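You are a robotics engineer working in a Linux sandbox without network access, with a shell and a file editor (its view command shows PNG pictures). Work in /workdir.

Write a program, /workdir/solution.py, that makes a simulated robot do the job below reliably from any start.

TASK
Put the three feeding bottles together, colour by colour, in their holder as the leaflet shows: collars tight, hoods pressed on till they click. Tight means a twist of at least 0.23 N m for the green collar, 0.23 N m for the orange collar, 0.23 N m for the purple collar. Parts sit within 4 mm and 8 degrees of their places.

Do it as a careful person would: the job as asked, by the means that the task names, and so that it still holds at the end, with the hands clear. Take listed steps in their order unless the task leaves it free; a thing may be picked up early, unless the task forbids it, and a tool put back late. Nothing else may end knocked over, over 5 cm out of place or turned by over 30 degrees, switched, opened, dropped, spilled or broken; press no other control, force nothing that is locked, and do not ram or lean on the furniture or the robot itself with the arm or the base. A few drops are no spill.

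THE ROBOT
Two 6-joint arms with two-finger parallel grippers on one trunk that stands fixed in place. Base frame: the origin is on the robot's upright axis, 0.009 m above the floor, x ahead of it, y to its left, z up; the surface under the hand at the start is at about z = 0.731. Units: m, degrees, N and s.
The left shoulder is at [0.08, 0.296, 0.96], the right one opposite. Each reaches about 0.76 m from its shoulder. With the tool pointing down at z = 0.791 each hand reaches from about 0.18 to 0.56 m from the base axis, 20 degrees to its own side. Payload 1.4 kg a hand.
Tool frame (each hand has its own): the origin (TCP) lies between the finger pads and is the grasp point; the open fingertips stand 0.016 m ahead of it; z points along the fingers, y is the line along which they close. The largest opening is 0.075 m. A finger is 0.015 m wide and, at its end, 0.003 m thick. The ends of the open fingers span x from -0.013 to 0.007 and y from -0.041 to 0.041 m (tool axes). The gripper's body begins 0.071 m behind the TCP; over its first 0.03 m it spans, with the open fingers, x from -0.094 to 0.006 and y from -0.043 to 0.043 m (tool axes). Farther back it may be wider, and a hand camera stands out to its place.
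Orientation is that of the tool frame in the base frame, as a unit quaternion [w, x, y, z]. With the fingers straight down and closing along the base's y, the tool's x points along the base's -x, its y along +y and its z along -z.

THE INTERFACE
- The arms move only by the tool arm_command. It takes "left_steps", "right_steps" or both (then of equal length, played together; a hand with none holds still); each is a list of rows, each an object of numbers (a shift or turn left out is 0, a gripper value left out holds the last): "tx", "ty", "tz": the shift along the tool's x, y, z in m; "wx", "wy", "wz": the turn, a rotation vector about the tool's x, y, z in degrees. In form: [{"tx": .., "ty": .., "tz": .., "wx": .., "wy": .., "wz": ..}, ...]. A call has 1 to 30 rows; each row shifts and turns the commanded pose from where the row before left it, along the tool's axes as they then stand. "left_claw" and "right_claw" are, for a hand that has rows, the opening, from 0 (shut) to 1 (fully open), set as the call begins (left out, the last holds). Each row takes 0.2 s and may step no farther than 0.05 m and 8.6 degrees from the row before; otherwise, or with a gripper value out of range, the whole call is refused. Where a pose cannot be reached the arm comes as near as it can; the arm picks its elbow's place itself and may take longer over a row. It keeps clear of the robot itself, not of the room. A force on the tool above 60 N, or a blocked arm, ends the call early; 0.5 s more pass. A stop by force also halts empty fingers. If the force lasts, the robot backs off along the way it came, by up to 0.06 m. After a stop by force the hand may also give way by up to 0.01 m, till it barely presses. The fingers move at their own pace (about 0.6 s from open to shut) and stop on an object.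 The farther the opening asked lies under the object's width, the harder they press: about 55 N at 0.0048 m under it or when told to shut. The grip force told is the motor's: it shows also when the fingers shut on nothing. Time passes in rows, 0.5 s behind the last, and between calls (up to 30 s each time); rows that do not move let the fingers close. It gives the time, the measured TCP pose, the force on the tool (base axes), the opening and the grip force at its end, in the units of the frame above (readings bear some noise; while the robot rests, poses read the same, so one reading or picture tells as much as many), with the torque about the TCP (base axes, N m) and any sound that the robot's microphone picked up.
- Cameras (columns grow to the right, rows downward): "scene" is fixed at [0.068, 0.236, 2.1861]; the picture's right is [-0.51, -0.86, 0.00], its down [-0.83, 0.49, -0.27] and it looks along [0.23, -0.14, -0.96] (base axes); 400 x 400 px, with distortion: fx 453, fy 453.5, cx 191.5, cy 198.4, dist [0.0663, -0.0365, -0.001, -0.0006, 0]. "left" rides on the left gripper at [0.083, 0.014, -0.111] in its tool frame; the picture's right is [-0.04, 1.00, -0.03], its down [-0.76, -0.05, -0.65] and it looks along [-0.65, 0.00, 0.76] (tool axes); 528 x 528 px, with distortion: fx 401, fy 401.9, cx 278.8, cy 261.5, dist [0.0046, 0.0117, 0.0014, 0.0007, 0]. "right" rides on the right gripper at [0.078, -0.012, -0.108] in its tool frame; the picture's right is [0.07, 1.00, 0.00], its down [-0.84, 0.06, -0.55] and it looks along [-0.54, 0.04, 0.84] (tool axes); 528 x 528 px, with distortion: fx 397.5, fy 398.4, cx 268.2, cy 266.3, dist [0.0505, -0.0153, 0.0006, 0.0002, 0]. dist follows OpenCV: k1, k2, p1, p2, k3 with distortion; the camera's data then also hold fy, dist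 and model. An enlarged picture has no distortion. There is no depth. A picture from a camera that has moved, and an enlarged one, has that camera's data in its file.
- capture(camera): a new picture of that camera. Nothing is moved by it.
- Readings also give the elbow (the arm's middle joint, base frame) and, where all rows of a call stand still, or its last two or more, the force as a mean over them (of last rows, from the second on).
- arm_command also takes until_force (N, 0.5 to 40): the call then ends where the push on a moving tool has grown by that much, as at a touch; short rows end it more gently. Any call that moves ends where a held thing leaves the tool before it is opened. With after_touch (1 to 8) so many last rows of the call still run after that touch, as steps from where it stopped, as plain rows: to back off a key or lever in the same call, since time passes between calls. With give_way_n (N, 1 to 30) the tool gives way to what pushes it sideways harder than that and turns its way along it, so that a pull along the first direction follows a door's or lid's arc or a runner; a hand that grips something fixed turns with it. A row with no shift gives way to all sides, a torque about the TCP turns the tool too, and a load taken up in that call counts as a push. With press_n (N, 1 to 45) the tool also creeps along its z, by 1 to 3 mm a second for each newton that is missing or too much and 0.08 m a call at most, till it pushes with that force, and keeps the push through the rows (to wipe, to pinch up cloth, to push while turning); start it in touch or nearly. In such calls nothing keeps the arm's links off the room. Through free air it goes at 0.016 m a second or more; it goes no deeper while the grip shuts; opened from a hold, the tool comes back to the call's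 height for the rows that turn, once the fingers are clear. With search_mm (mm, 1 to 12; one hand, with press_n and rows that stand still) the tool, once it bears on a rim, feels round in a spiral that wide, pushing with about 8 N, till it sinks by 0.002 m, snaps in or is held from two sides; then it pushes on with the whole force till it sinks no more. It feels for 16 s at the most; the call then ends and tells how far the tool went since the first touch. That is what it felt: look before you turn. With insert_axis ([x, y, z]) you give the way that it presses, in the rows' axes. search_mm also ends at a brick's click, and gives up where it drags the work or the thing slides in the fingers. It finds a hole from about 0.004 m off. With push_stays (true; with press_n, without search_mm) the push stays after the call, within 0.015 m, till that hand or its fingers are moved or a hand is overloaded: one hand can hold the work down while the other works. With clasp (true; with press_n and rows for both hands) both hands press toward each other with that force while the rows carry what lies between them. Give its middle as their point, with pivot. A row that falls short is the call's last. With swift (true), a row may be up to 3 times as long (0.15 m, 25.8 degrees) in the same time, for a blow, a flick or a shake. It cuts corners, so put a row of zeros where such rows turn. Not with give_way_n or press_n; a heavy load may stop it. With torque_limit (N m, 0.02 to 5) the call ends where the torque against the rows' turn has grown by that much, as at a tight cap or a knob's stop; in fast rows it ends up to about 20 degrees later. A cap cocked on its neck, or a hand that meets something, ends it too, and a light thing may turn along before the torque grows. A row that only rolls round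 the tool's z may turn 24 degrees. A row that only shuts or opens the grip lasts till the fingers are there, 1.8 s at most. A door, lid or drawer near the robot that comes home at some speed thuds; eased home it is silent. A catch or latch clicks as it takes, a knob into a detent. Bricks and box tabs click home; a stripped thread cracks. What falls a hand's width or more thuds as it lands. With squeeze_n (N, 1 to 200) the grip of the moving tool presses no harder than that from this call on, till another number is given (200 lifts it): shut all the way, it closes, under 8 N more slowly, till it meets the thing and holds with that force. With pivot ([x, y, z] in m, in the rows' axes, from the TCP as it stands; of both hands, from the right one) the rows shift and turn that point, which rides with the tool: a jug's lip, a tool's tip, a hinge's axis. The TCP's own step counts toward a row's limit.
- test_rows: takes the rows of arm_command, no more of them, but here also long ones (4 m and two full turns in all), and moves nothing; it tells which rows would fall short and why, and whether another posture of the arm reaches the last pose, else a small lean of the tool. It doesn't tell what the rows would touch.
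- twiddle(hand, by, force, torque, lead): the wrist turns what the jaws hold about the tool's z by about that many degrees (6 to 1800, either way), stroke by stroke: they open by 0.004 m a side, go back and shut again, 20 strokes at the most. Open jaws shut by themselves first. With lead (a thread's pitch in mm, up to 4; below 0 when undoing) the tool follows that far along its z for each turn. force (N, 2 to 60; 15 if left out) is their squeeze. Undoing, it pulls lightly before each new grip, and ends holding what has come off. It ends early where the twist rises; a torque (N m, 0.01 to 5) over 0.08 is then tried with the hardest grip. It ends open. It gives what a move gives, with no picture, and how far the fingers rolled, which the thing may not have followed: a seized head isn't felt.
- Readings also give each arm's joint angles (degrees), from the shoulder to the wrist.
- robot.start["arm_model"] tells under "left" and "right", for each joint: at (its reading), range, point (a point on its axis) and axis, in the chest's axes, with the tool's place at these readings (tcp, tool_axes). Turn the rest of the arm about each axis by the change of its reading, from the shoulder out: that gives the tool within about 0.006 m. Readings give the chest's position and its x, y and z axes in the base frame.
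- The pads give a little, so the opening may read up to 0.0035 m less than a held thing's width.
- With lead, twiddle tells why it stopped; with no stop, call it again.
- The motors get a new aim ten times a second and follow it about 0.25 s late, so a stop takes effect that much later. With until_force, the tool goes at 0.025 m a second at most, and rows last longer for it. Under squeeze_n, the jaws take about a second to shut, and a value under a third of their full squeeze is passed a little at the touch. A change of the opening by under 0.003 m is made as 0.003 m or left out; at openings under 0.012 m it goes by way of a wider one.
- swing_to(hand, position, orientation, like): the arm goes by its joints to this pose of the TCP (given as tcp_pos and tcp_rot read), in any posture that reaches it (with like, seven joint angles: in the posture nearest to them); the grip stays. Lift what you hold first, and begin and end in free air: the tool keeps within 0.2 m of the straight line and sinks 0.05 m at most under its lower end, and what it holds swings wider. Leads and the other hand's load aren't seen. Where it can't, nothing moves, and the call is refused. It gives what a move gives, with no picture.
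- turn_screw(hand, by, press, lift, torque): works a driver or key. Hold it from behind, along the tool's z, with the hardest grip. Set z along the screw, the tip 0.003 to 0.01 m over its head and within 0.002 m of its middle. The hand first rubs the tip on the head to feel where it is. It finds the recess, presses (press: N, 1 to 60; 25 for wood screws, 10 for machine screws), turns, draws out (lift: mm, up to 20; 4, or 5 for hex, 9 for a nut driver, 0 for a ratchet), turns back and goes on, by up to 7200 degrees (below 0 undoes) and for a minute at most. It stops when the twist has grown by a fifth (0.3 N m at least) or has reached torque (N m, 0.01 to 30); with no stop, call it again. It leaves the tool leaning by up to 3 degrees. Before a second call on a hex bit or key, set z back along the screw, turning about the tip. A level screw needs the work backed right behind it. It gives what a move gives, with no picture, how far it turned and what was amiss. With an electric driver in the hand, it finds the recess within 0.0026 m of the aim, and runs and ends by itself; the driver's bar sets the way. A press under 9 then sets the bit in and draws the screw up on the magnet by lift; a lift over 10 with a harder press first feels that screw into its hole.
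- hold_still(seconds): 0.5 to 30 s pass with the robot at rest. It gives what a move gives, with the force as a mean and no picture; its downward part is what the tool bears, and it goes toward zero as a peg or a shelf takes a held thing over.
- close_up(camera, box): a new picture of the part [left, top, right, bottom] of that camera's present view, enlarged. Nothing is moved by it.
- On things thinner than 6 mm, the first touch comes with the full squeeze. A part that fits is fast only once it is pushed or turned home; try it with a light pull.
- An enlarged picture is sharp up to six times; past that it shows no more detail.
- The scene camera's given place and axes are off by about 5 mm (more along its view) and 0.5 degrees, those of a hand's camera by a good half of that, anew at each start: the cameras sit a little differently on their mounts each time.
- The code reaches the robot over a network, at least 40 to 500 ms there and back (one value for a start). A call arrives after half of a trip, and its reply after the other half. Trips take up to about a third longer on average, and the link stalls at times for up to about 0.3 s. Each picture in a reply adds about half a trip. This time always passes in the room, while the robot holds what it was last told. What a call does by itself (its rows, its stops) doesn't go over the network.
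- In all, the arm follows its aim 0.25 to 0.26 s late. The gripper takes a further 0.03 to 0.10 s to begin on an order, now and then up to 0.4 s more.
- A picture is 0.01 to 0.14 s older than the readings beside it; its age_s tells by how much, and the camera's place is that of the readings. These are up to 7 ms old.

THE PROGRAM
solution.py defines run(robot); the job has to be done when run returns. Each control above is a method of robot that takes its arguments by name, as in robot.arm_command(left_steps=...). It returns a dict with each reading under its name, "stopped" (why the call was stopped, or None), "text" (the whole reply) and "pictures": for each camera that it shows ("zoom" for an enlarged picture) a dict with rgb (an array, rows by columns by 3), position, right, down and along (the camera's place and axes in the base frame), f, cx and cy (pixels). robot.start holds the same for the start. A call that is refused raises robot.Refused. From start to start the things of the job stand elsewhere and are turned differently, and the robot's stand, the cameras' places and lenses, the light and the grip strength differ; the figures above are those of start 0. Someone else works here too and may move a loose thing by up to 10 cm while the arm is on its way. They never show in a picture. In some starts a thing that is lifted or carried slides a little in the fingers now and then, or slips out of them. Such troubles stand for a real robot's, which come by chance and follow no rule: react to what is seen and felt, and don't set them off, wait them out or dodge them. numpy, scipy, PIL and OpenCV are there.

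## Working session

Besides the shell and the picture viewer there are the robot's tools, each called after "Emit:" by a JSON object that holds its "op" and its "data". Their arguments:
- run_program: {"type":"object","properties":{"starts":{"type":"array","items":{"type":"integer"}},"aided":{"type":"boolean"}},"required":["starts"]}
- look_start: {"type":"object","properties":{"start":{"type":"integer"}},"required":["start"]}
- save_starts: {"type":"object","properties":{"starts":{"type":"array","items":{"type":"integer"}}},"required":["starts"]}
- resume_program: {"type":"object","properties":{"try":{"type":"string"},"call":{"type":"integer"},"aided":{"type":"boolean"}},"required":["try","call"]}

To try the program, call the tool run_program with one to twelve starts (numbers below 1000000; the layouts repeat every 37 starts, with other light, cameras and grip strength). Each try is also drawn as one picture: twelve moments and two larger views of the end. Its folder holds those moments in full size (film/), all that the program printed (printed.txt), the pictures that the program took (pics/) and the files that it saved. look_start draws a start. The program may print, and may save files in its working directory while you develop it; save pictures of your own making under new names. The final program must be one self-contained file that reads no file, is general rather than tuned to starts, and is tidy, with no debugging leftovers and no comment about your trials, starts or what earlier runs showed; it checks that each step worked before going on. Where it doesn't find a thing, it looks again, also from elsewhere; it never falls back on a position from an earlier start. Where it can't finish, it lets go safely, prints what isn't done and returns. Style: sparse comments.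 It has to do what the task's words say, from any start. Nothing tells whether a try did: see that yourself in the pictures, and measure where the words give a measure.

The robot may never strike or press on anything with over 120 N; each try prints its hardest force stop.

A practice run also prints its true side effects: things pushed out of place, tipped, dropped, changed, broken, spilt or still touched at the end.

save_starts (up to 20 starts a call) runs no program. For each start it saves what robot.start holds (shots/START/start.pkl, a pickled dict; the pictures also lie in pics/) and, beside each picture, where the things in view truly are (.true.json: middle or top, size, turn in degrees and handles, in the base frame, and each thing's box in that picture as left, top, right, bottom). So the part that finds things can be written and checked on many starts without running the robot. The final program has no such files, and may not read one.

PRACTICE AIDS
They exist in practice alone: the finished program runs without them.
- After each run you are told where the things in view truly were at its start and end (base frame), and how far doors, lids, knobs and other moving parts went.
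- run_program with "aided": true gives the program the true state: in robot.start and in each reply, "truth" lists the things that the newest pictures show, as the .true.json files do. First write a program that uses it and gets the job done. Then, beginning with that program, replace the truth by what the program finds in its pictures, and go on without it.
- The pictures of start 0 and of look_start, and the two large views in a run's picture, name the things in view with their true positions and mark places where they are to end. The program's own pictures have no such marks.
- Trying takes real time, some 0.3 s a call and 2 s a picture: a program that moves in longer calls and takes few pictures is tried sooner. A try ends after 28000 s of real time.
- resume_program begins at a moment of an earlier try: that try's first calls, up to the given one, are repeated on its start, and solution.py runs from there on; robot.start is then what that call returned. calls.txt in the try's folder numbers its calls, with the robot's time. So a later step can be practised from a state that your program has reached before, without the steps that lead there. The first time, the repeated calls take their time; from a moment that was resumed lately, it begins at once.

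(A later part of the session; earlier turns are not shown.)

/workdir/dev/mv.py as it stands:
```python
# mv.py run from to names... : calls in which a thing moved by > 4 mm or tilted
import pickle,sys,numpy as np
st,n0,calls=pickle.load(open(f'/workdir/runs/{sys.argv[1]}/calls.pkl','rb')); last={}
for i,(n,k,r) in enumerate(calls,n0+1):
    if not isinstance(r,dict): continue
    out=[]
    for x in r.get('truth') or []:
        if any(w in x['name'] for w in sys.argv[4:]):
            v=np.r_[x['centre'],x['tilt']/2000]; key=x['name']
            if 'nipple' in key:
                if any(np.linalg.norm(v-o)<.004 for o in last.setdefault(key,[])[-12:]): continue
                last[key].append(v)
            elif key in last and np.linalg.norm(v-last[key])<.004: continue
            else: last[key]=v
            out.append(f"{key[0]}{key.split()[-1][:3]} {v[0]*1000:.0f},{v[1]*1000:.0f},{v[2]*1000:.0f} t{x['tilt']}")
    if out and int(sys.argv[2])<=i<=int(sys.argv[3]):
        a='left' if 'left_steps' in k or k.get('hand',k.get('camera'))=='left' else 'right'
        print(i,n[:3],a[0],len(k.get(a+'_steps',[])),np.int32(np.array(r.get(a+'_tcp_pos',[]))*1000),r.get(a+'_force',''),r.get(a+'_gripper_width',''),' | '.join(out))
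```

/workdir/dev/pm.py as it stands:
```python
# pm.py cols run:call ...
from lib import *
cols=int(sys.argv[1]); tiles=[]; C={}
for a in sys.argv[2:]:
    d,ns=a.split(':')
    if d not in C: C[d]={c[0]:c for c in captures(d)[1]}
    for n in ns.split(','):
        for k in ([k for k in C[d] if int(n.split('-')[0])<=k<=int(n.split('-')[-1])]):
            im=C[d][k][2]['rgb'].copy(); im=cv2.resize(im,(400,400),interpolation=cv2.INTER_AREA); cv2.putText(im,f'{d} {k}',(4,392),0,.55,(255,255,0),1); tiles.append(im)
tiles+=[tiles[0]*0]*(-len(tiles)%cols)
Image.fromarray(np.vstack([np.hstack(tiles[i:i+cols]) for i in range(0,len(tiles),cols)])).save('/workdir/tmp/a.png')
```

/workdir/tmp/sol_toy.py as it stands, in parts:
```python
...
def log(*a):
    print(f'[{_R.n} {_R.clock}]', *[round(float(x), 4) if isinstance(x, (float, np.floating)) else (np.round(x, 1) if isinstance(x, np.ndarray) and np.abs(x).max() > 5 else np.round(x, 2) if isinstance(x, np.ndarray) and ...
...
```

View /workdir/runs/046_start13/film.png

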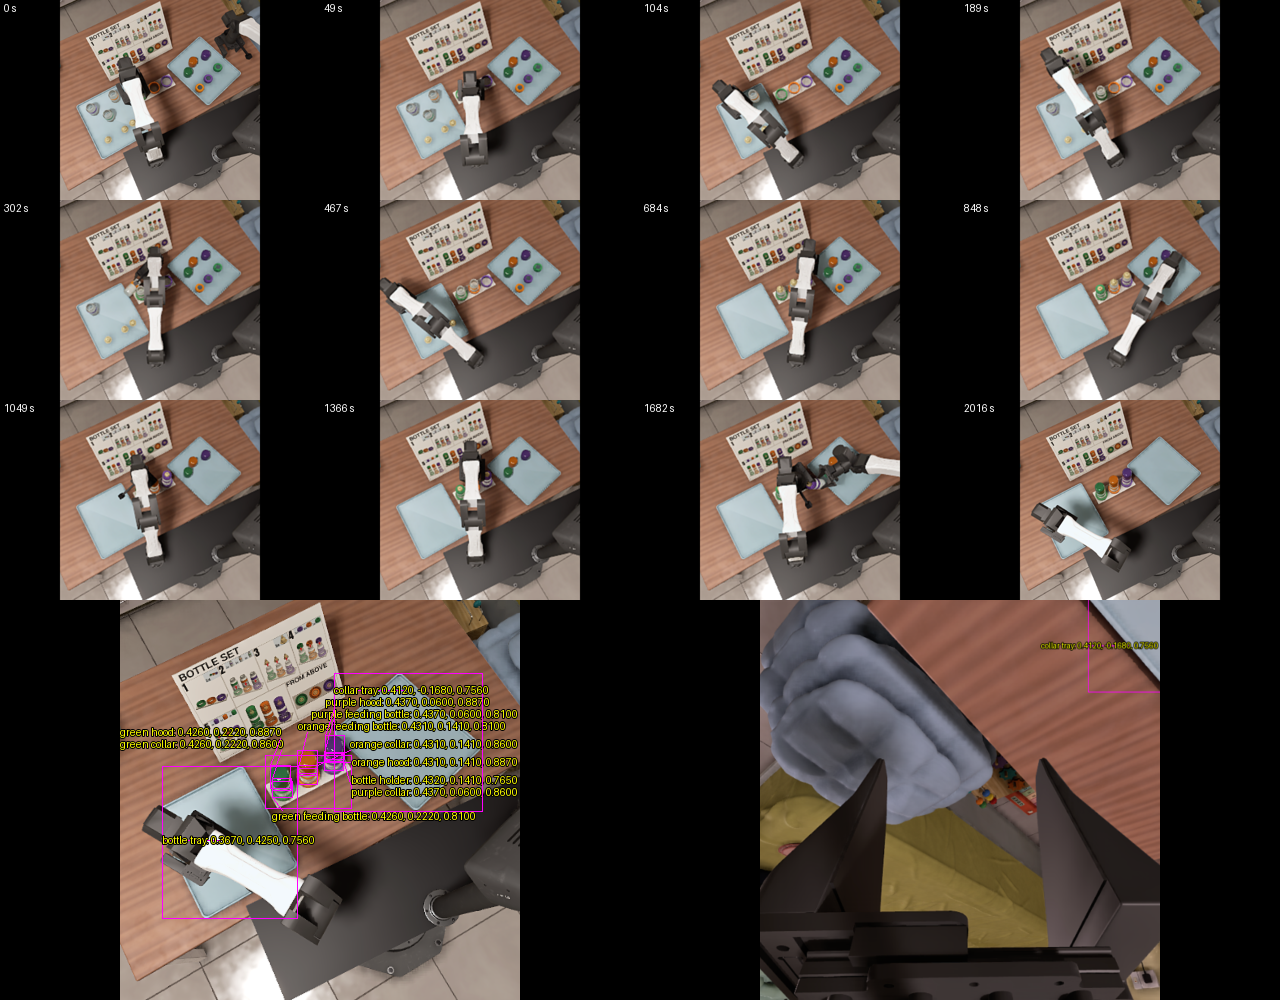

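```bash
cd /workdir; W=150 ./TR 046_start28 1 32 0 "view\|settle\|CHECK" | cut -c1-130; echo; W=150 ./TR 046_start4 1 9 8 "settle\|CHECK\|hook\| T " | cut -c1-150
```

```text
[616 1418.3] take [0.475 -0.597 -0.083] [-0.5 -1.4 13.4]
[619 1426.8] shut 0.0473 gap 0.003 F [0.2 -0.5 0.] M [-0.01 0. -0.03] open 47.6 57.9
[620 1426.8] T hood [0.465, -0.118] z0.742 yaw166.0 tilt0 
[621 1430.5] hover left green hood [0.36 0.239 0.848] 0.0 [-11.9 -5.5 135.6 17.6 0.4 2.4]
[625 1439.1] T hood [0.367, 0.237] z0.903 yaw-159.0 tilt0 
[625 1439.1] held green hood 0.6496 [-0.078 0.223 -0.877] [-0.509 -0.069 0.294]
[625 1439.1] held search 0.7816 [1.46 -0.32 -1.48] [-0.05 3.99 0.03]
[625 1439.1] held soft -0.2722 0.2992
[629 1455.2] hook err [0.81 -0.13 1.98] [0.1 -0.2 -0.] gap 0.005 F [-0.2 1. 2.2] M [0. 0. -0.03] open 47.6 58.3
[630 1459.9] hook err [2.65 0.01 2.64] [-0.1 -0.5 -0.1] gap 0.007 F [-1. -0.1 2.3] M [0.04 -0.01 -0.02] open 47.6 57.7
[631 1464.6] hook err [5.4 0.2 3.3] [0.1 -1.3 0.1] gap 0.013 F [0.4 0.4 3.4] M [-0.01 -0.06 0.01] open 47.6 57.5
[632 1469.3] hook err [4.11 0.07 2.87] [0. -0.9 0.] gap 0.020 F [-0.5 0.1 4.7] M [-0.03 -0.06 0.01] open 47.6 57.7
[633 1469.3] T bottle [0.371, 0.238] z0.745 yaw-69.0 tilt5 hood [0.371, 0.238] z0.853 yaw-159.0 tilt1 hood [0.433, -0.036] z0.742 
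[636 1475.0] T hood [0.366, 0.238] z0.902 yaw-159.0 tilt0 
[636 1475.0] held green hood 0.7275 [1.05 -0.11 -1.81] [0.09 1.26 -0.05]
[636 1475.0] held soft -0.4009 0.44
[639 1488.0] hook err [1.97 -0.08 2.65] [-0.1 -0.4 -0.] gap 0.007 F [-1.2 0.3 1.7] M [0. -0.07 -0.02] open 47.3 58.4
[640 1492.8] hook err [3.14 -0.67 3.37] [-0.1 -0.7 -0.1] gap 0.008 F [0.2 0.4 1.3] M [0. -0.04 0.] open 47.3 57.5
[641 1497.4] hook err [5.9 -0.6 4.6] [-0.4 -1.3 -0.1] gap 0.014 F [-0.7 0.1 3.] M [0.01 -0.04 -0.02] open 47.3 57.7
[642 1502.2] hook err [3.54 -0.68 3.77] [-0.3 -0.9 -0.2] gap 0.021 F [-1.2 0.3 5.3] M [0.01 -0.02 0.] open 47.3 57.5
[643 1502.2] T bottle [0.37, 0.237] z0.745 yaw-71.0 tilt4 hood [0.368, 0.237] z0.853 yaw-159.0 tilt1 hood [0.433, -0.036] z0.742 y
[645 1507.6] TROUBLE the green hood doesnt go down into its place

[724 1992.0] release green hood 0.3258 1.13
[726 1996.2] release green hood 0.27 -2.8736
[728 2000.4] release green hood 0.3314 0.7839
[730 2004.5] release green hood 0.26 -2.3532
[732 2009.4] recapture green hood 0.3287 [5.3 1.8 0.]
[732 2009.4] view gc:0.00!0.0 gh:0.23!0.8 [0. 0. 0. 0. 0. 0.]
[732 2009.4] misfit green hood 0.3414 0.8165 [-0.1 2.76 0.93] [0.154 0.392 -0.]
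[732 2009.4] TROUBLE the green hood doesnt seem to sit right
[739 2024.8] view ph:0.97/0.2 gr:0.79!0.6 gc:0.82/0.3 gh:0.27!1.0 or:0.92!0.6 oc:0.90/0.3 pr:0.88!0.4 pc:0.88/0.3 [0.13 -0.01 -0.01 -0.03 0. 0.03]
[739 2024.8] misfit green hood 0.36 1.0 [0.7 2.48 2.78] [-0.733 0.033 0.]
```

```bash
cd /workdir; W=170 ./TR 046_start16 1 6 0 "settle\|CHECK"; W=170 ./TR 046_start16 2 22 0 "settle\|CHECK\|hunt\|misfit"; echo;  W=170 ./TR 046_start13 3 8 0 "settle\|CHECK\|hunt"; echo; W=170 ./TR 046_start4 2 14 0 "settle\|CHECK\|hunt\|misfit"
```

```text
[750 1663.5] view gh:0.64/0.9 ph:0.90!0.5 oh:0.63/0.7 [0.21 -0.09 0. 0.05 -0.07 0.05]
[752 1668.0] recapture green hood 0.5939 [-0.602 -0.3 0.]
[752 1668.0] view gh:0.43!1.0 oh:0.67/0.3 ph:0.85!0.3 [0.14 -0.05 -0.03 -0.05 -0.01 0.02]
[752 1668.0] TROUBLE the green hood isnt where it was
[765 1684.8] view oh:0.90/0.3 oc:0.79/0.5 pr:0.71!0.5 pc:0.83/0.3 ph:0.85/0.2 [0.25 -0.03 -0.02 -0.04 0.02 -0.13]
[770 1693.5] view oh:0.78/0.3 or:0.80!0.2 oc:0.83/0.3 pr:0.85!0.6 pc:0.89/0.3 ph:0.93/0.3 [-0.08 0.06 0.05 0.08 0.14 -0.15]
[773 1696.6] view oh:0.78/0.2 pr:0.99!0.3 pc:0.92/0.2 ph:0.81/0.2 [-0.13 0.07 0.05 0.09 0.06 -0.08]
[773 1696.6] examine green hood 0.7696 1.0 [0.547 -0.132 0.733] [0.047 0.016 0.999]
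[776 1702.9] view gr:0.00!0.0 gc:0.87!0.2 or:0.00!0.0 oc:0.82/0.4 pr:0.87!0.6 pc:0.91/0.3 [0.26 -0.01 0.03 0.09 0.01 0.01]
[776 1702.9] examine green hood 0.8803 1.0 [0.547 -0.131 0.733] [0.065 0.022 0.998]
[776 1702.9] examined green hood [0.548 -0.132 0.735] [0. 0. 1.] [np.float64(0.34273720219164155), np.float64(0.5630655330582064)] -0.944
[776 1702.9] T hood [0.552, -0.136] z0.734 yaw15.0 tilt0 hood [0.521, -0.23] z0.734 yaw48.0 tilt0 hood [0.545, -0.313] z0.734 yaw109.0 tilt0 
[776 1702.9] plan green hood 5.7898
[776 1702.9] hover left green hood [0.548 -0.132 0.735] 0.7273 [-41.3 72.2 48.2 15.1 -0.1 -0.1]
[783 1719.7] recapture green hood 0.6332 [-0. 0. 0.]
[783 1719.7] view oh:0.62/0.7 ph:0.84!0.4 gh:0.63/0.6 [0.18 -0.07 -0. 0.04 0. -0.03]
[785 1724.6] recapture green hood 0.5426 [-0.606 -0.303 0.]
[785 1724.6] view oh:0.67/0.3 gh:0.41!1.0 ph:0.72!0.3 [0.05 -0.06 -0.03 -0.05 -0.03 0.02]
[785 1724.6] TROUBLE the green hood isnt where it was

[670 1465.7] view ph:0.81/0.3 gh:0.77!0.2 oh:0.87/0.2 or:0.98!0.3 oc:0.86/0.3 pr:0.84!0.2 pb:0.74/0.3 cn:0.58/0.7 pc:0.86/0.3 [-0.05 -0.01 -0.01 -0.02 -0.02 -0.01]
[670 1465.7] misfit orange closed bottle 0.9 0.8975 [-0.007 0.184 -0.233] [-0.201 -0.065 0.]
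[670 1465.7] T holder [0.431, 0.141] z0.749 yaw-86.0 tilt0 bottle [0.431, 0.141] z0.758 yaw-160.0 tilt0 
[670 1465.7] wrench left 45 -60 0.4532
[670 1465.7] hover left purple collar [0.444 0.06 0.847] 7.3844 [-34.4 49.3 59.6 70.4 -4.1 -48.2]
[671 1465.7] >> test_rows None [left hand would fall short: row 6 (row 6: joint 4 at its end (1 is at the shoulder); short by 0.007 m and 2.0 degrees; no clear posture re
[672 1465.7] >> test_rows None [left hand would fall short: row 9 (row 9: joint 4 at its end (1 is at the shoulder); short by 0.02 m and 4.0 degrees; no clear posture rea
[673 1465.7] >> test_rows None [left hand would fall short: row 10 (row 10: joint 4 at its end (1 is at the shoulder); short by 0.021 m and 4.0 degrees; no clear posture 
[674 1465.7] >> test_rows None [left hand would fall short: row 15 (row 15: joint 4 at its end (1 is at the shoulder); short by 0.027 m and 4.0 degrees; no clear posture 
[675 1465.7] >> test_rows None [left hand would fall short: row 10 (row 10: joint 4 at its end (1 is at the shoulder); short by 0.011 m and 2.0 degrees; no clear posture 
[676 1465.7] >> test_rows None [left hand would fall short: row 13 (row 13: joint 4 at its end (1 is at the shoulder); short by 0.036 m and 6.0 degrees; no clear posture 
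[677 1465.7] >> test_rows None [left hand would fall short: row 11 (row 11: joint 4 at its end (1 is at the shoulder); short by 0.009 m and 1.0 degrees; no clear posture 
[677 1465.7] TROUBLE no free way for the left arm

[787 2144.1] view gr:0.84!0.6 gc:0.82/0.2 [-0.1 -0.03 -0.02 -0.03 -0.07 0.01]
[790 2149.1] view gr:0.89/0.2 [-0.13 0.04 0.04 0.07 0. -0.03]
[790 2149.1] examine green hood 0.9185 1.0 [0.393 0.361 0.739] [-0.019 0.004 1.]
[793 2155.5] view [0. 0. 0. 0. 0. 0.]
[793 2155.5] examine green hood 0.8681 1.0 [0.392 0.361 0.74] [0.038 -0.002 0.999]
[793 2155.5] examined green hood [0.393 0.361 0.739] [0. 0. 1.] [np.float64(0.22845903255235148), np.float64(0.4188764249409594)] -0.9916
[793 2155.5] T hood [0.401, 0.36] z0.738 yaw-157.0 tilt0 hood [0.545, -0.19] z0.738 yaw-59.0 tilt0 hood [0.524, -0.127] z0.738 yaw62.0 tilt0 
[793 2155.5] plan green hood 0.29
[793 2155.5] hover left green hood [0.393 0.361 0.739] 0.0 [9.8 30.1 116.9 20.2 1.1 0.]
[797 2164.1] recapture green hood 0 0
[797 2164.1] view gh:0.00!1.0 [0. 0. 0. 0. 0. 0.]
[800 2167.8] recapture green hood 0 0
[800 2167.8] view gr:0.90!0.5 gc:0.88/0.2 gh:0.00!1.0 [0.06 0. -0. -0.01 0.04 0.]
[800 2167.8] TROUBLE the green hood isnt where it was
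```

```bash
cd /workdir; W=170 ./T 046_start4 705 726 "settle\|view"; python3 dev/mv.py 046_start4 712 802 "green hood" "green feed" | cut -c1-150; cd dev; python3 pm.py 4 046_start4:724,730,732,739 046_start16:750,752,785 046_start28:633
```

```text
[705 1956.6] press 32 err [-4.3 -3.2 -12.1] [-1.5 1.1 -0.1] gap 0.201 F [0.7 -0.8 23.4] M [-0.06 0.34 -0.04] open 48.8 56.1
[706 1958.5] press 40 err [-4.6 -3.5 -14.4] [-1.6 1.2 -0.3] gap 0.205 F [-0.4 -1.4 24.9] M [-0.15 0.25 -0.02] open 48.8 56.0
[707 1960.2] press 48 err [-5.4 -2.9 -14.7] [-1.6 1.2 -0.1] gap 0.211 F [-1.6 0. 24.6] M [-0.12 0.26 -0.01] open 48.8 55.1
[709 1964.1] shove 0.26 err [-2.4 -2.1 -17.] [-1.4 0.7 -0.2] gap 0.211 F [-1.9 -0.3 24.4] M [-0.29 -0.11 -0.04] open 48.8 55.9
[711 1968.2] shove 0.3 err [-1.5 -1. -17.8] [-1.2 0.4 0.] gap 0.211 F [0.8 2.6 24.1] M [-0.18 -0.02 0.02] open 48.8 55.7
[713 1972.0] >> arm_command stopped in row 5 (right hand): the arm was blocked; the commanded pose is now the measured one [stopped in row 5 (right hand): the arm was blo
[715 1974.5] shove 0.34 err [3. 4.98 -0.13] [1.6 -2. -0.] gap 0.006 F [2.1 1.7 1.4] M [-0.03 -0.02 0.01] open 48.8 56.1
[717 1978.4] >> arm_command stopped in row 4 (right hand): the arm was blocked; the commanded pose is now the measured one [stopped in row 4 (right hand): the arm was blo
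[719 1980.8] shove 0.38 err [0.6 3.95 -0.25] [1. -1.5 0.3] gap 0.013 F [3.7 3.2 3.8] M [-0.04 0.12 0.01] open 48.8 56.3
[724 1992.0] release green hood 0.3258 1.13
[726 1996.2] release green hood 0.27 -2.8736
713 arm r 5 [479 162 884] [-1.9, -2.6, 0.5] 0.0488 ghoo 484,165,874 t10
714 swi r 0 [483 166 887] [2.1, 1.7, 1.4] 0.0488 ghoo 486,168,872 t10
717 arm r 5 [472 157 881] [-3.2, -2.1, 4.0] 0.0488 gbot 480,159,795 t7 | ghoo 479,161,874 t11
718 swi r 0 [481 165 887] [3.7, 3.2, 3.8] 0.0488 ghoo 484,167,872 t10
720 arm r 5 [479 160 887] [-1.8, -2.8, 1.0] 0.0488 ghoo 481,163,873 t12
722 arm r 2 [479 160 888] [-1.9, -1.6, -0.8] 0.0708 gbot 483,162,793 t0 | ghoo 495,171,868 t26
771 arm l 14 [494 167 917] [0.2, 0.1, -1.6] 0.0492 ghoo 493,173,907 t26
773 arm l 19 [402 355 828] [0.0, 0.5, 0.9] 0.0488 ghoo 405,353,813 t2
774 arm l 13 [401 360 801] [-0.2, 0.1, -0.5] 0.0488 ghoo 403,360,785 t2
775 arm l 13 [413 359 797] [1.2, -0.6, 0.3] 0.0488 ghoo 415,360,782 t6
778 arm l 11 [409 361 795] [-1.3, -0.3, -0.8] 0.0488 ghoo 411,360,779 t6
779 arm l 8 [405 360 787] [-1.3, -0.1, 1.0] 0.0488 ghoo 407,360,772 t4
780 arm l 6 [402 359 781] [-0.1, 0.5, 1.5] 0.0488 ghoo 404,360,767 t4
781 arm l 4 [399 360 776] [-1.6, -0.8, 3.4] 0.0488 ghoo 401,359,762 t3
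795 arm l 10 [407 360 849] [-0.6, -0.3, 1.5] 0.0708 ghoo 456,338,761 t0
```

View /workdir/tmp/a.png

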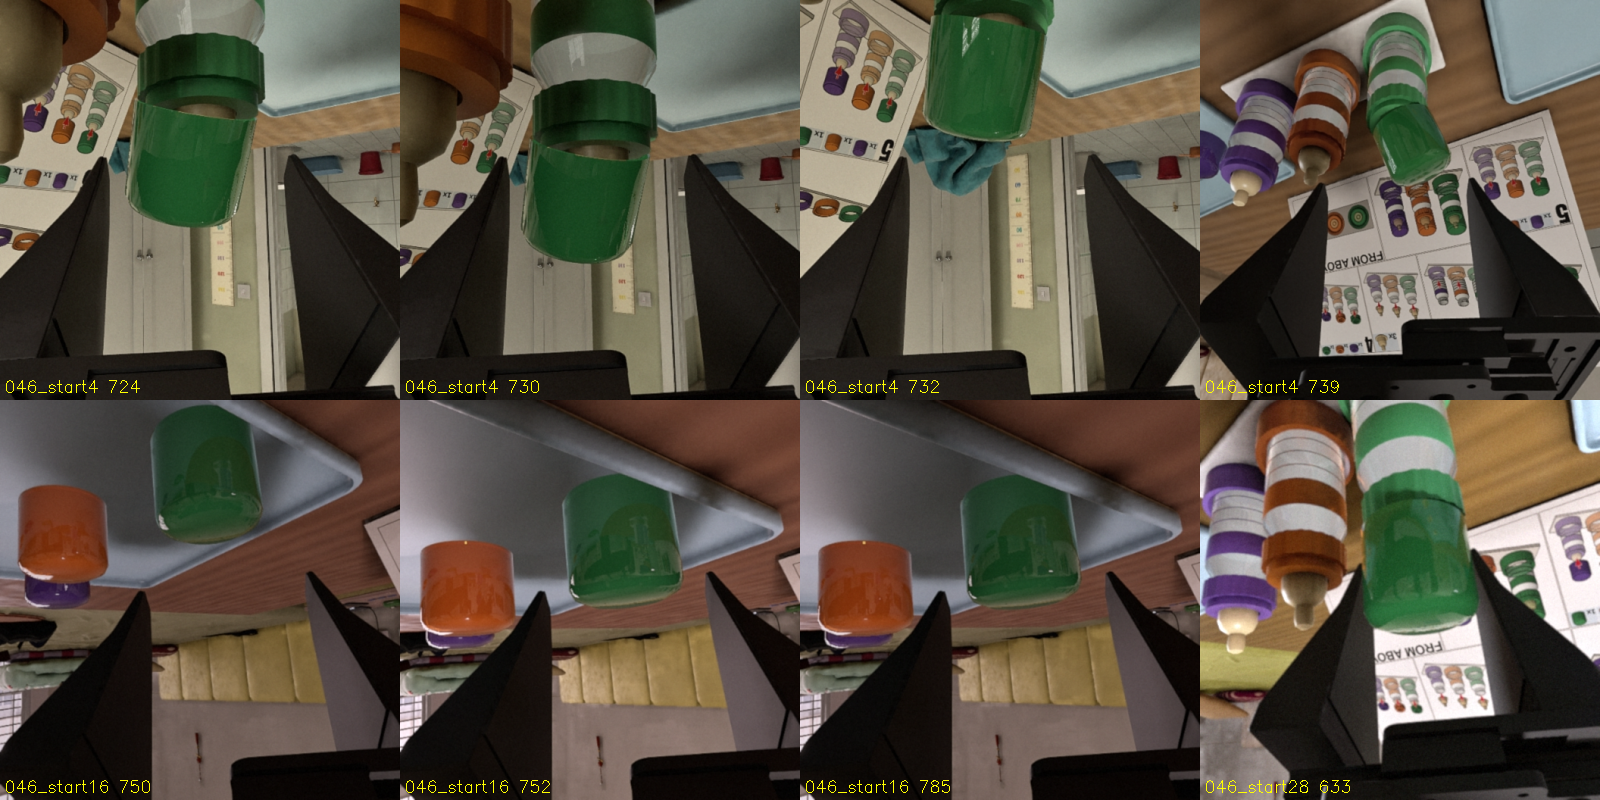

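```bash
cd /workdir; cat > tmp/an_press.py <<'E'
import re,glob,sys,numpy as np
for f in sorted(sum((glob.glob(f'runs/{p}_*/log.txt') for p in sys.argv[1:]),[])):
    out=[];cur=None;hooks=0
    for l in open(f):
        l=re.sub(r'[\[\]]',' ',l); w=l.split()
        if len(w)<4: continue
        if w[2]=='hover' and 'hood' in w and float(w[8])>0.8:
            p=np.array(w[6:8],float); d=np.linalg.norm(p-[0.08,0.296 if w[3]=='left' else -0.296]); cur=[w[3][0],d,'-',0,'',0]; out.append(cur)
        if cur and w[2]=='hook': cur[5]+=.25
        if cur and w[2] in('press','shove'):
            cur[2]=w[3]; cur[3]=max(cur[3],float(w[w.index('F')+3]))
        if cur and w[2]=='>>' and w[3]=='arm_command':
            if 'snap' in l: cur[4]+='!'
            if 'blocked' in l: cur[4]+='B'
    if out: print(f[5:-8].replace('start',''),' | '.join(f'{a}{d:.2f} h{h:.0f} {k} {F:.0f}{s}' for a,d,k,F,s,h in out))
E
python3 tmp/an_press.py 040 044 046
```

```text
040_18 r0.55 h1 0.26 32! | r0.50 h1 40 33! | r0.46 h1 40 32!
040_19 r0.58 h1 16 12! | r0.54 h2 - 0! | r0.52 h2 - 0!
040_20 l0.43 h1 40 34! | l0.46 h1 32 25! | l0.49 h1 40 34!
044_0 l0.45 h1 32 25! | r0.58 h1 32 24! | r0.53 h2 - 0 | l0.51 h1 40 33!
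044_15 l0.49 h1 16 13! | r0.59 h1 16 14! | r0.56 h1 16 14!
044_17 l0.47 h1 16 12! | r0.60 h1 24 21! | r0.57 h1 24 21!
044_23 r0.48 h1 32 28! | r0.40 h1 48 40! | r0.33 h1 48 40!
044_3 r0.58 h1 16 16! | r0.54 h1 16 13! | r0.51 h1 24 20!
044_34 r0.58 h1 0.26 30!B | r0.54 h1 40 33B | l0.50 h1 40 34!B | l0.54 h0 - 0 | l0.53 h0 - 0
044_35 r0.61 h1 0.26 24! | r0.55 h1 32 25! | r0.51 h1 32 25!
044_5 r0.41 h1 48 42! | r0.36 h1 48 35! | r0.32 h1 0.26 36!
046_1 r0.47 h1 48 40! | r0.42 h1 48 42! | r0.38 h1 48 39!
046_11 l0.36 h1 24 18! | l0.39 h1 24 19! | l0.42 h1 16 10!
046_13 l0.36 h1 16 12! | l0.39 h1 24 22! | r0.51 h1 10 9!
046_14 l0.34 h1 0.38 24BBBBBB | r0.54 h1 0.26 32! | r0.50 h1 48 38! | l0.34 h0 - 0 | l0.35 h0 - 0 | l0.35 h1 0.26 42!
046_16 l0.47 h1 0.26 29!B | r0.60 h1 0.3 25! | r0.54 h1 0.26 37!
046_2 l0.49 h1 16 12! | r0.60 h1 16 13! | r0.54 h1 16 13!
046_21 r0.48 h1 24 19! | r0.43 h1 16 12! | r0.39 h1 - 0!
046_28 l0.29 h2 - 0 | l0.29 h2 - 0 | l0.29 h1 16 12! | l0.33 h1 16 12! | r0.51 h1 16 14!
046_34 r0.58 h1 0.26 29!B | r0.55 h1 48 34!B | r0.52 h1 40 38!
046_4 r0.61 h1 0.38 25BB | l0.42 h1 24 19! | r0.55 h1 24 21! | r0.51 h2 24 20!
046_6 r0.55 h1 24 20! | r0.50 h1 24 20! | r0.45 h1 32 25!
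046_8 r0.60 h1 16 13! | r0.55 h1 24 20! | r0.50 h1 24 20!
```

```bash
cd /workdir; n=$(./L 046_start14 | grep -m1 " hook " | sed 's/^\[\([0-9]*\).*/\1/'); W=125 ./T 046_start14 $((n-5)) $((n+70)) "settle\|view\|CHECK\|recapture" | head -42; echo; W=125 ./T 046_start4 690 705 "settle\|view"
```

```text
[664 1548.9] hook err [1.9 -0.55 4.98] [-0.4 -0.7 0.] gap 0.010 F [-1.9 0. 4.] M [0.02 0.19 -0.04] open 51.3 52.4
[665 1553.6] hook err [4.8 -0.6 10.1] [-0.5 -1.7 -0.1] gap 0.016 F [-3.6 0.7 5.5] M [0.06 0.18 -0.01] open 51.3 52.5
[666 1558.2] hook err [-1.26 0.65 1.47] [-0.3 0.2 -0.3] gap 0.010 F [-1.3 0.6 4.5] M [0.03 0.08 0.02] open 51.3 52.0
[667 1562.9] hook err [-0.921 0.327 0.721] [-0. 0.2 -0.2] gap 0.024 F [-0.7 -0.3 2.9] M [-0.04 -0.06 0.] open 51.3 51.7
[668 1564.3] press 10 err [-1.73 0.34 -0.45] [-0. 0.3 -0.2] gap 0.053 F [-0.1 0.4 5.8] M [-0.06 -0.12 0.01] open 51.3 51.7
[669 1565.8] press 16 err [-3.58 0.48 -2.73] [0.1 0.9 -0.2] gap 0.083 F [-0.3 0. 12.3] M [-0.1 -0.11 -0.02] open 51.3 52.0
[670 1567.2] press 24 err [-6.7 1.2 -9.] [0.5 2. -0.2] gap 0.121 F [-0.4 -0.3 16.3] M [-0.13 -0.16 0.] open 51.3 51.7
[671 1568.7] press 32 err [-8.8 0.6 -11.2] [0.4 2.5 -0.3] gap 0.160 F [-0.3 0.4 23.5] M [-0.13 -0.22 0.] open 51.3 52.4
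[672 1570.6] >> arm_command stopped in row 4 (left hand): the arm was blocked; the commanded pose is now the measured one [st
[674 1572.3] press 40 err [-1.12 0.23 1.72] [-0. 0.2 -0.3] gap 0.004 F [0. 0.6 2.1] M [0. 0.02 0.03] open 51.3 51.7
[675 1574.3] >> arm_command stopped in row 4 (left hand): the arm was blocked; the commanded pose is now the measured one [st
[677 1576.0] press 48 err [-1.62 0.14 1.43] [-0. 0.2 -0.3] gap 0.002 F [0.2 0.6 0.9] M [-0.03 -0.03 0.] open 51.3 52.3
[678 1578.2] >> arm_command stopped in row 5 (left hand): the arm was blocked; the commanded pose is now the measured one [st
[680 1579.9] shove 0.26 err [-2.11 -0.43 1.33] [0. 0.2 -0.3] gap 0.001 F [-0.7 -0.6 1.3] M [-0.02 0.01 0.02] open 51.3 52.0
[681 1582.1] >> arm_command stopped in row 5 (left hand): the arm was blocked; the commanded pose is now the measured one [st
[683 1583.8] shove 0.3 err [-1.62 0.13 1.42] [-0.2 0.2 -0.3] gap 0.003 F [0.1 0.2 1.6] M [-0.01 -0.04 0.01] open 51.3 52.0
[684 1585.9] >> arm_command stopped in row 5 (left hand): the arm was blocked; the commanded pose is now the measured one [st
[686 1587.6] shove 0.34 err [-1.42 0.34 1.32] [-0. 0.2 -0.2] gap 0.004 F [0.2 0.7 1.4] M [-0.02 -0.01 0.03] open 51.3 52.3
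[687 1589.8] >> arm_command stopped in row 5 (left hand): the arm was blocked; the commanded pose is now the measured one [st
[689 1591.5] shove 0.38 err [-2. 0.14 1.31] [-0.2 0.1 -0.2] gap 0.002 F [0.5 0.2 2.1] M [0. -0.03 -0.03] open 51.3 51.9
[694 1600.9] release green hood 0.5097 -1.73
[696 1604.9] misfit green hood 0.6442 0.7103 [-0.04 1.03 -0.57] [-0.91 -1.52 0.]
[696 1604.9] T holder [0.443, 0.115] z0.74 yaw-72.0 tilt0 bottle [0.418, 0.193] z0.748 yaw117.0 tilt0 hood [0.418, 0.193] z0.
[696 1604.9] plan orange hood 3.1025
[696 1604.9] hover right orange hood [0.553 -0.224 0.746] 0.0 [8.3 41.5 100.7 0.4 1.2 0.6]
[704 1620.8] take [0.147 -0.138 -0.074] [0.2 0.9 13.2]
[709 1634.3] shut 0.0506 gap 0.005 F [-0.8 -0.3 -0.2] M [-0.02 -0.01 0.] open 50.6 52.5
[710 1634.3] T hood [0.563, -0.224] z0.744 yaw42.0 tilt0 
[711 1637.9] hover right orange hood [0.433 0.113 0.858] 0.04 [46.2 44. 67.8 31.3 8. 9.6]
[715 1646.6] T hood [0.442, 0.113] z0.907 yaw91.0 tilt1 
[715 1646.6] held orange hood 0.8988 [0.36 0.36 -1.47] [-0.02 1.24 0.01]
[715 1646.6] held soft -0.7229 0.7679
[719 1662.1] hook err [-1.5 -0.65 2.08] [-0.2 -0.1 -0.3] gap 0.005 F [-1.2 -1.3 1.] M [-0.03 -0.01 -0.02] open 50.6 51.3
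[720 1666.8] hook err [-1.06 -1.15 4.56] [-0.4 -0. -0.4] gap 0.008 F [-1.9 -1.1 0.7] M [-0.05 0.02 -0.04] open 50.6 51.7
[721 1671.4] hook err [-1.87 -1.34 -0.47] [-0.4 0.3 -0.2] gap 0.008 F [1.2 -0.3 3.] M [0.03 -0.01 0.02] open 50.6 51.6
[722 1676.1] hook err [-0.66 -1.24 -1.35] [-0.3 0.4 -0.2] gap 0.023 F [-1.2 -1.9 2.2] M [0.07 -0.06 -0.02] open 50.6 51.8
[723 1677.5] press 10 err [-1.25 -1.26 -2.8] [-0.4 0.6 -0.2] gap 0.055 F [-1. -0.7 6.7] M [0.06 -0.07 0.02] open 50.6 51.6
[724 1679.0] press 16 err [-2.22 -1.08 -4.79] [-0.5 0.7 -0.1] gap 0.090 F [-0.8 -1.3 13.] M [-0.01 -0.01 0.] open 50.6 51.9
[725 1680.4] press 24 err [-3.9 -3.2 -9.] [-1. 1.2 -0.1] gap 0.132 F [-0.7 -0.8 20.5] M [0.01 0. -0.05] open 50.6 52.0
[726 1682.0] press 32 err [-5.5 -3.6 -17.] [-1.7 1.8 -0.1] gap 0.170 F [-0.9 -2.4 26.9] M [0.04 0.01 -0.03] open 50.6 52.0
[727 1683.5] press 40 err [-6.1 -3.2 -18.] [-1.7 2. 0.1] gap 0.193 F [-0.6 -0.8 29.5] M [-0.01 0. -0.03] open 50.6 52.0
[728 1684.9] press 48 err [-6.5 -2.9 -18.4] [-1.7 2. 0.1] gap 0.197 F [-0.6 -0.9 30.3] M [0.01 -0.01 0.02] open 50.6 51.9

[698 1934.4] hook err [1.54 -1.07 2.26] [-0.1 0. -0.2] gap 0.010 F [1. 0.3 1.8] M [-0.05 0.06 0.] open 48.8 56.6
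[699 1939.3] hook err [1.51 -0.83 4.97] [-0.3 0.1 -0.1] gap 0.012 F [1.2 0.9 2.1] M [-0.01 0.04 -0.02] open 48.8 56.1
[700 1944.3] hook err [-1.28 -0.86 2.88] [-0.3 0.2 -0.4] gap 0.017 F [-1. -0.2 2.6] M [-0.01 0.03 -0.02] open 48.8 55.5
[701 1949.3] hook err [0.24 0.15 2.13] [-0.3 0. -0.4] gap 0.036 F [-1.7 -2.2 2.2] M [0.02 0.04 -0.01] open 48.8 55.3
[702 1951.1] press 10 err [0.149 0.436 0.527] [-0.2 0. -0.2] gap 0.081 F [2. 0.7 12.1] M [-0.1 0.22 0.04] open 48.8 55.9
[703 1953.0] press 16 err [-2.03 -0.7 -2.11] [-0.5 0.3 -0.3] gap 0.126 F [-0.2 -0.1 15.9] M [-0.09 0.24 0.05] open 48.8 56.4
[704 1954.8] press 24 err [-4.5 -1.9 -7.2] [-1.1 0.7 -0.2] gap 0.182 F [-0.6 -1.6 21.9] M [-0.12 0.27 0.04] open 48.8 55.7
[705 1956.6] press 32 err [-4.3 -3.2 -12.1] [-1.5 1.1 -0.1] gap 0.201 F [0.7 -0.8 23.4] M [-0.06 0.34 -0.04] open 48.8 56.1
```

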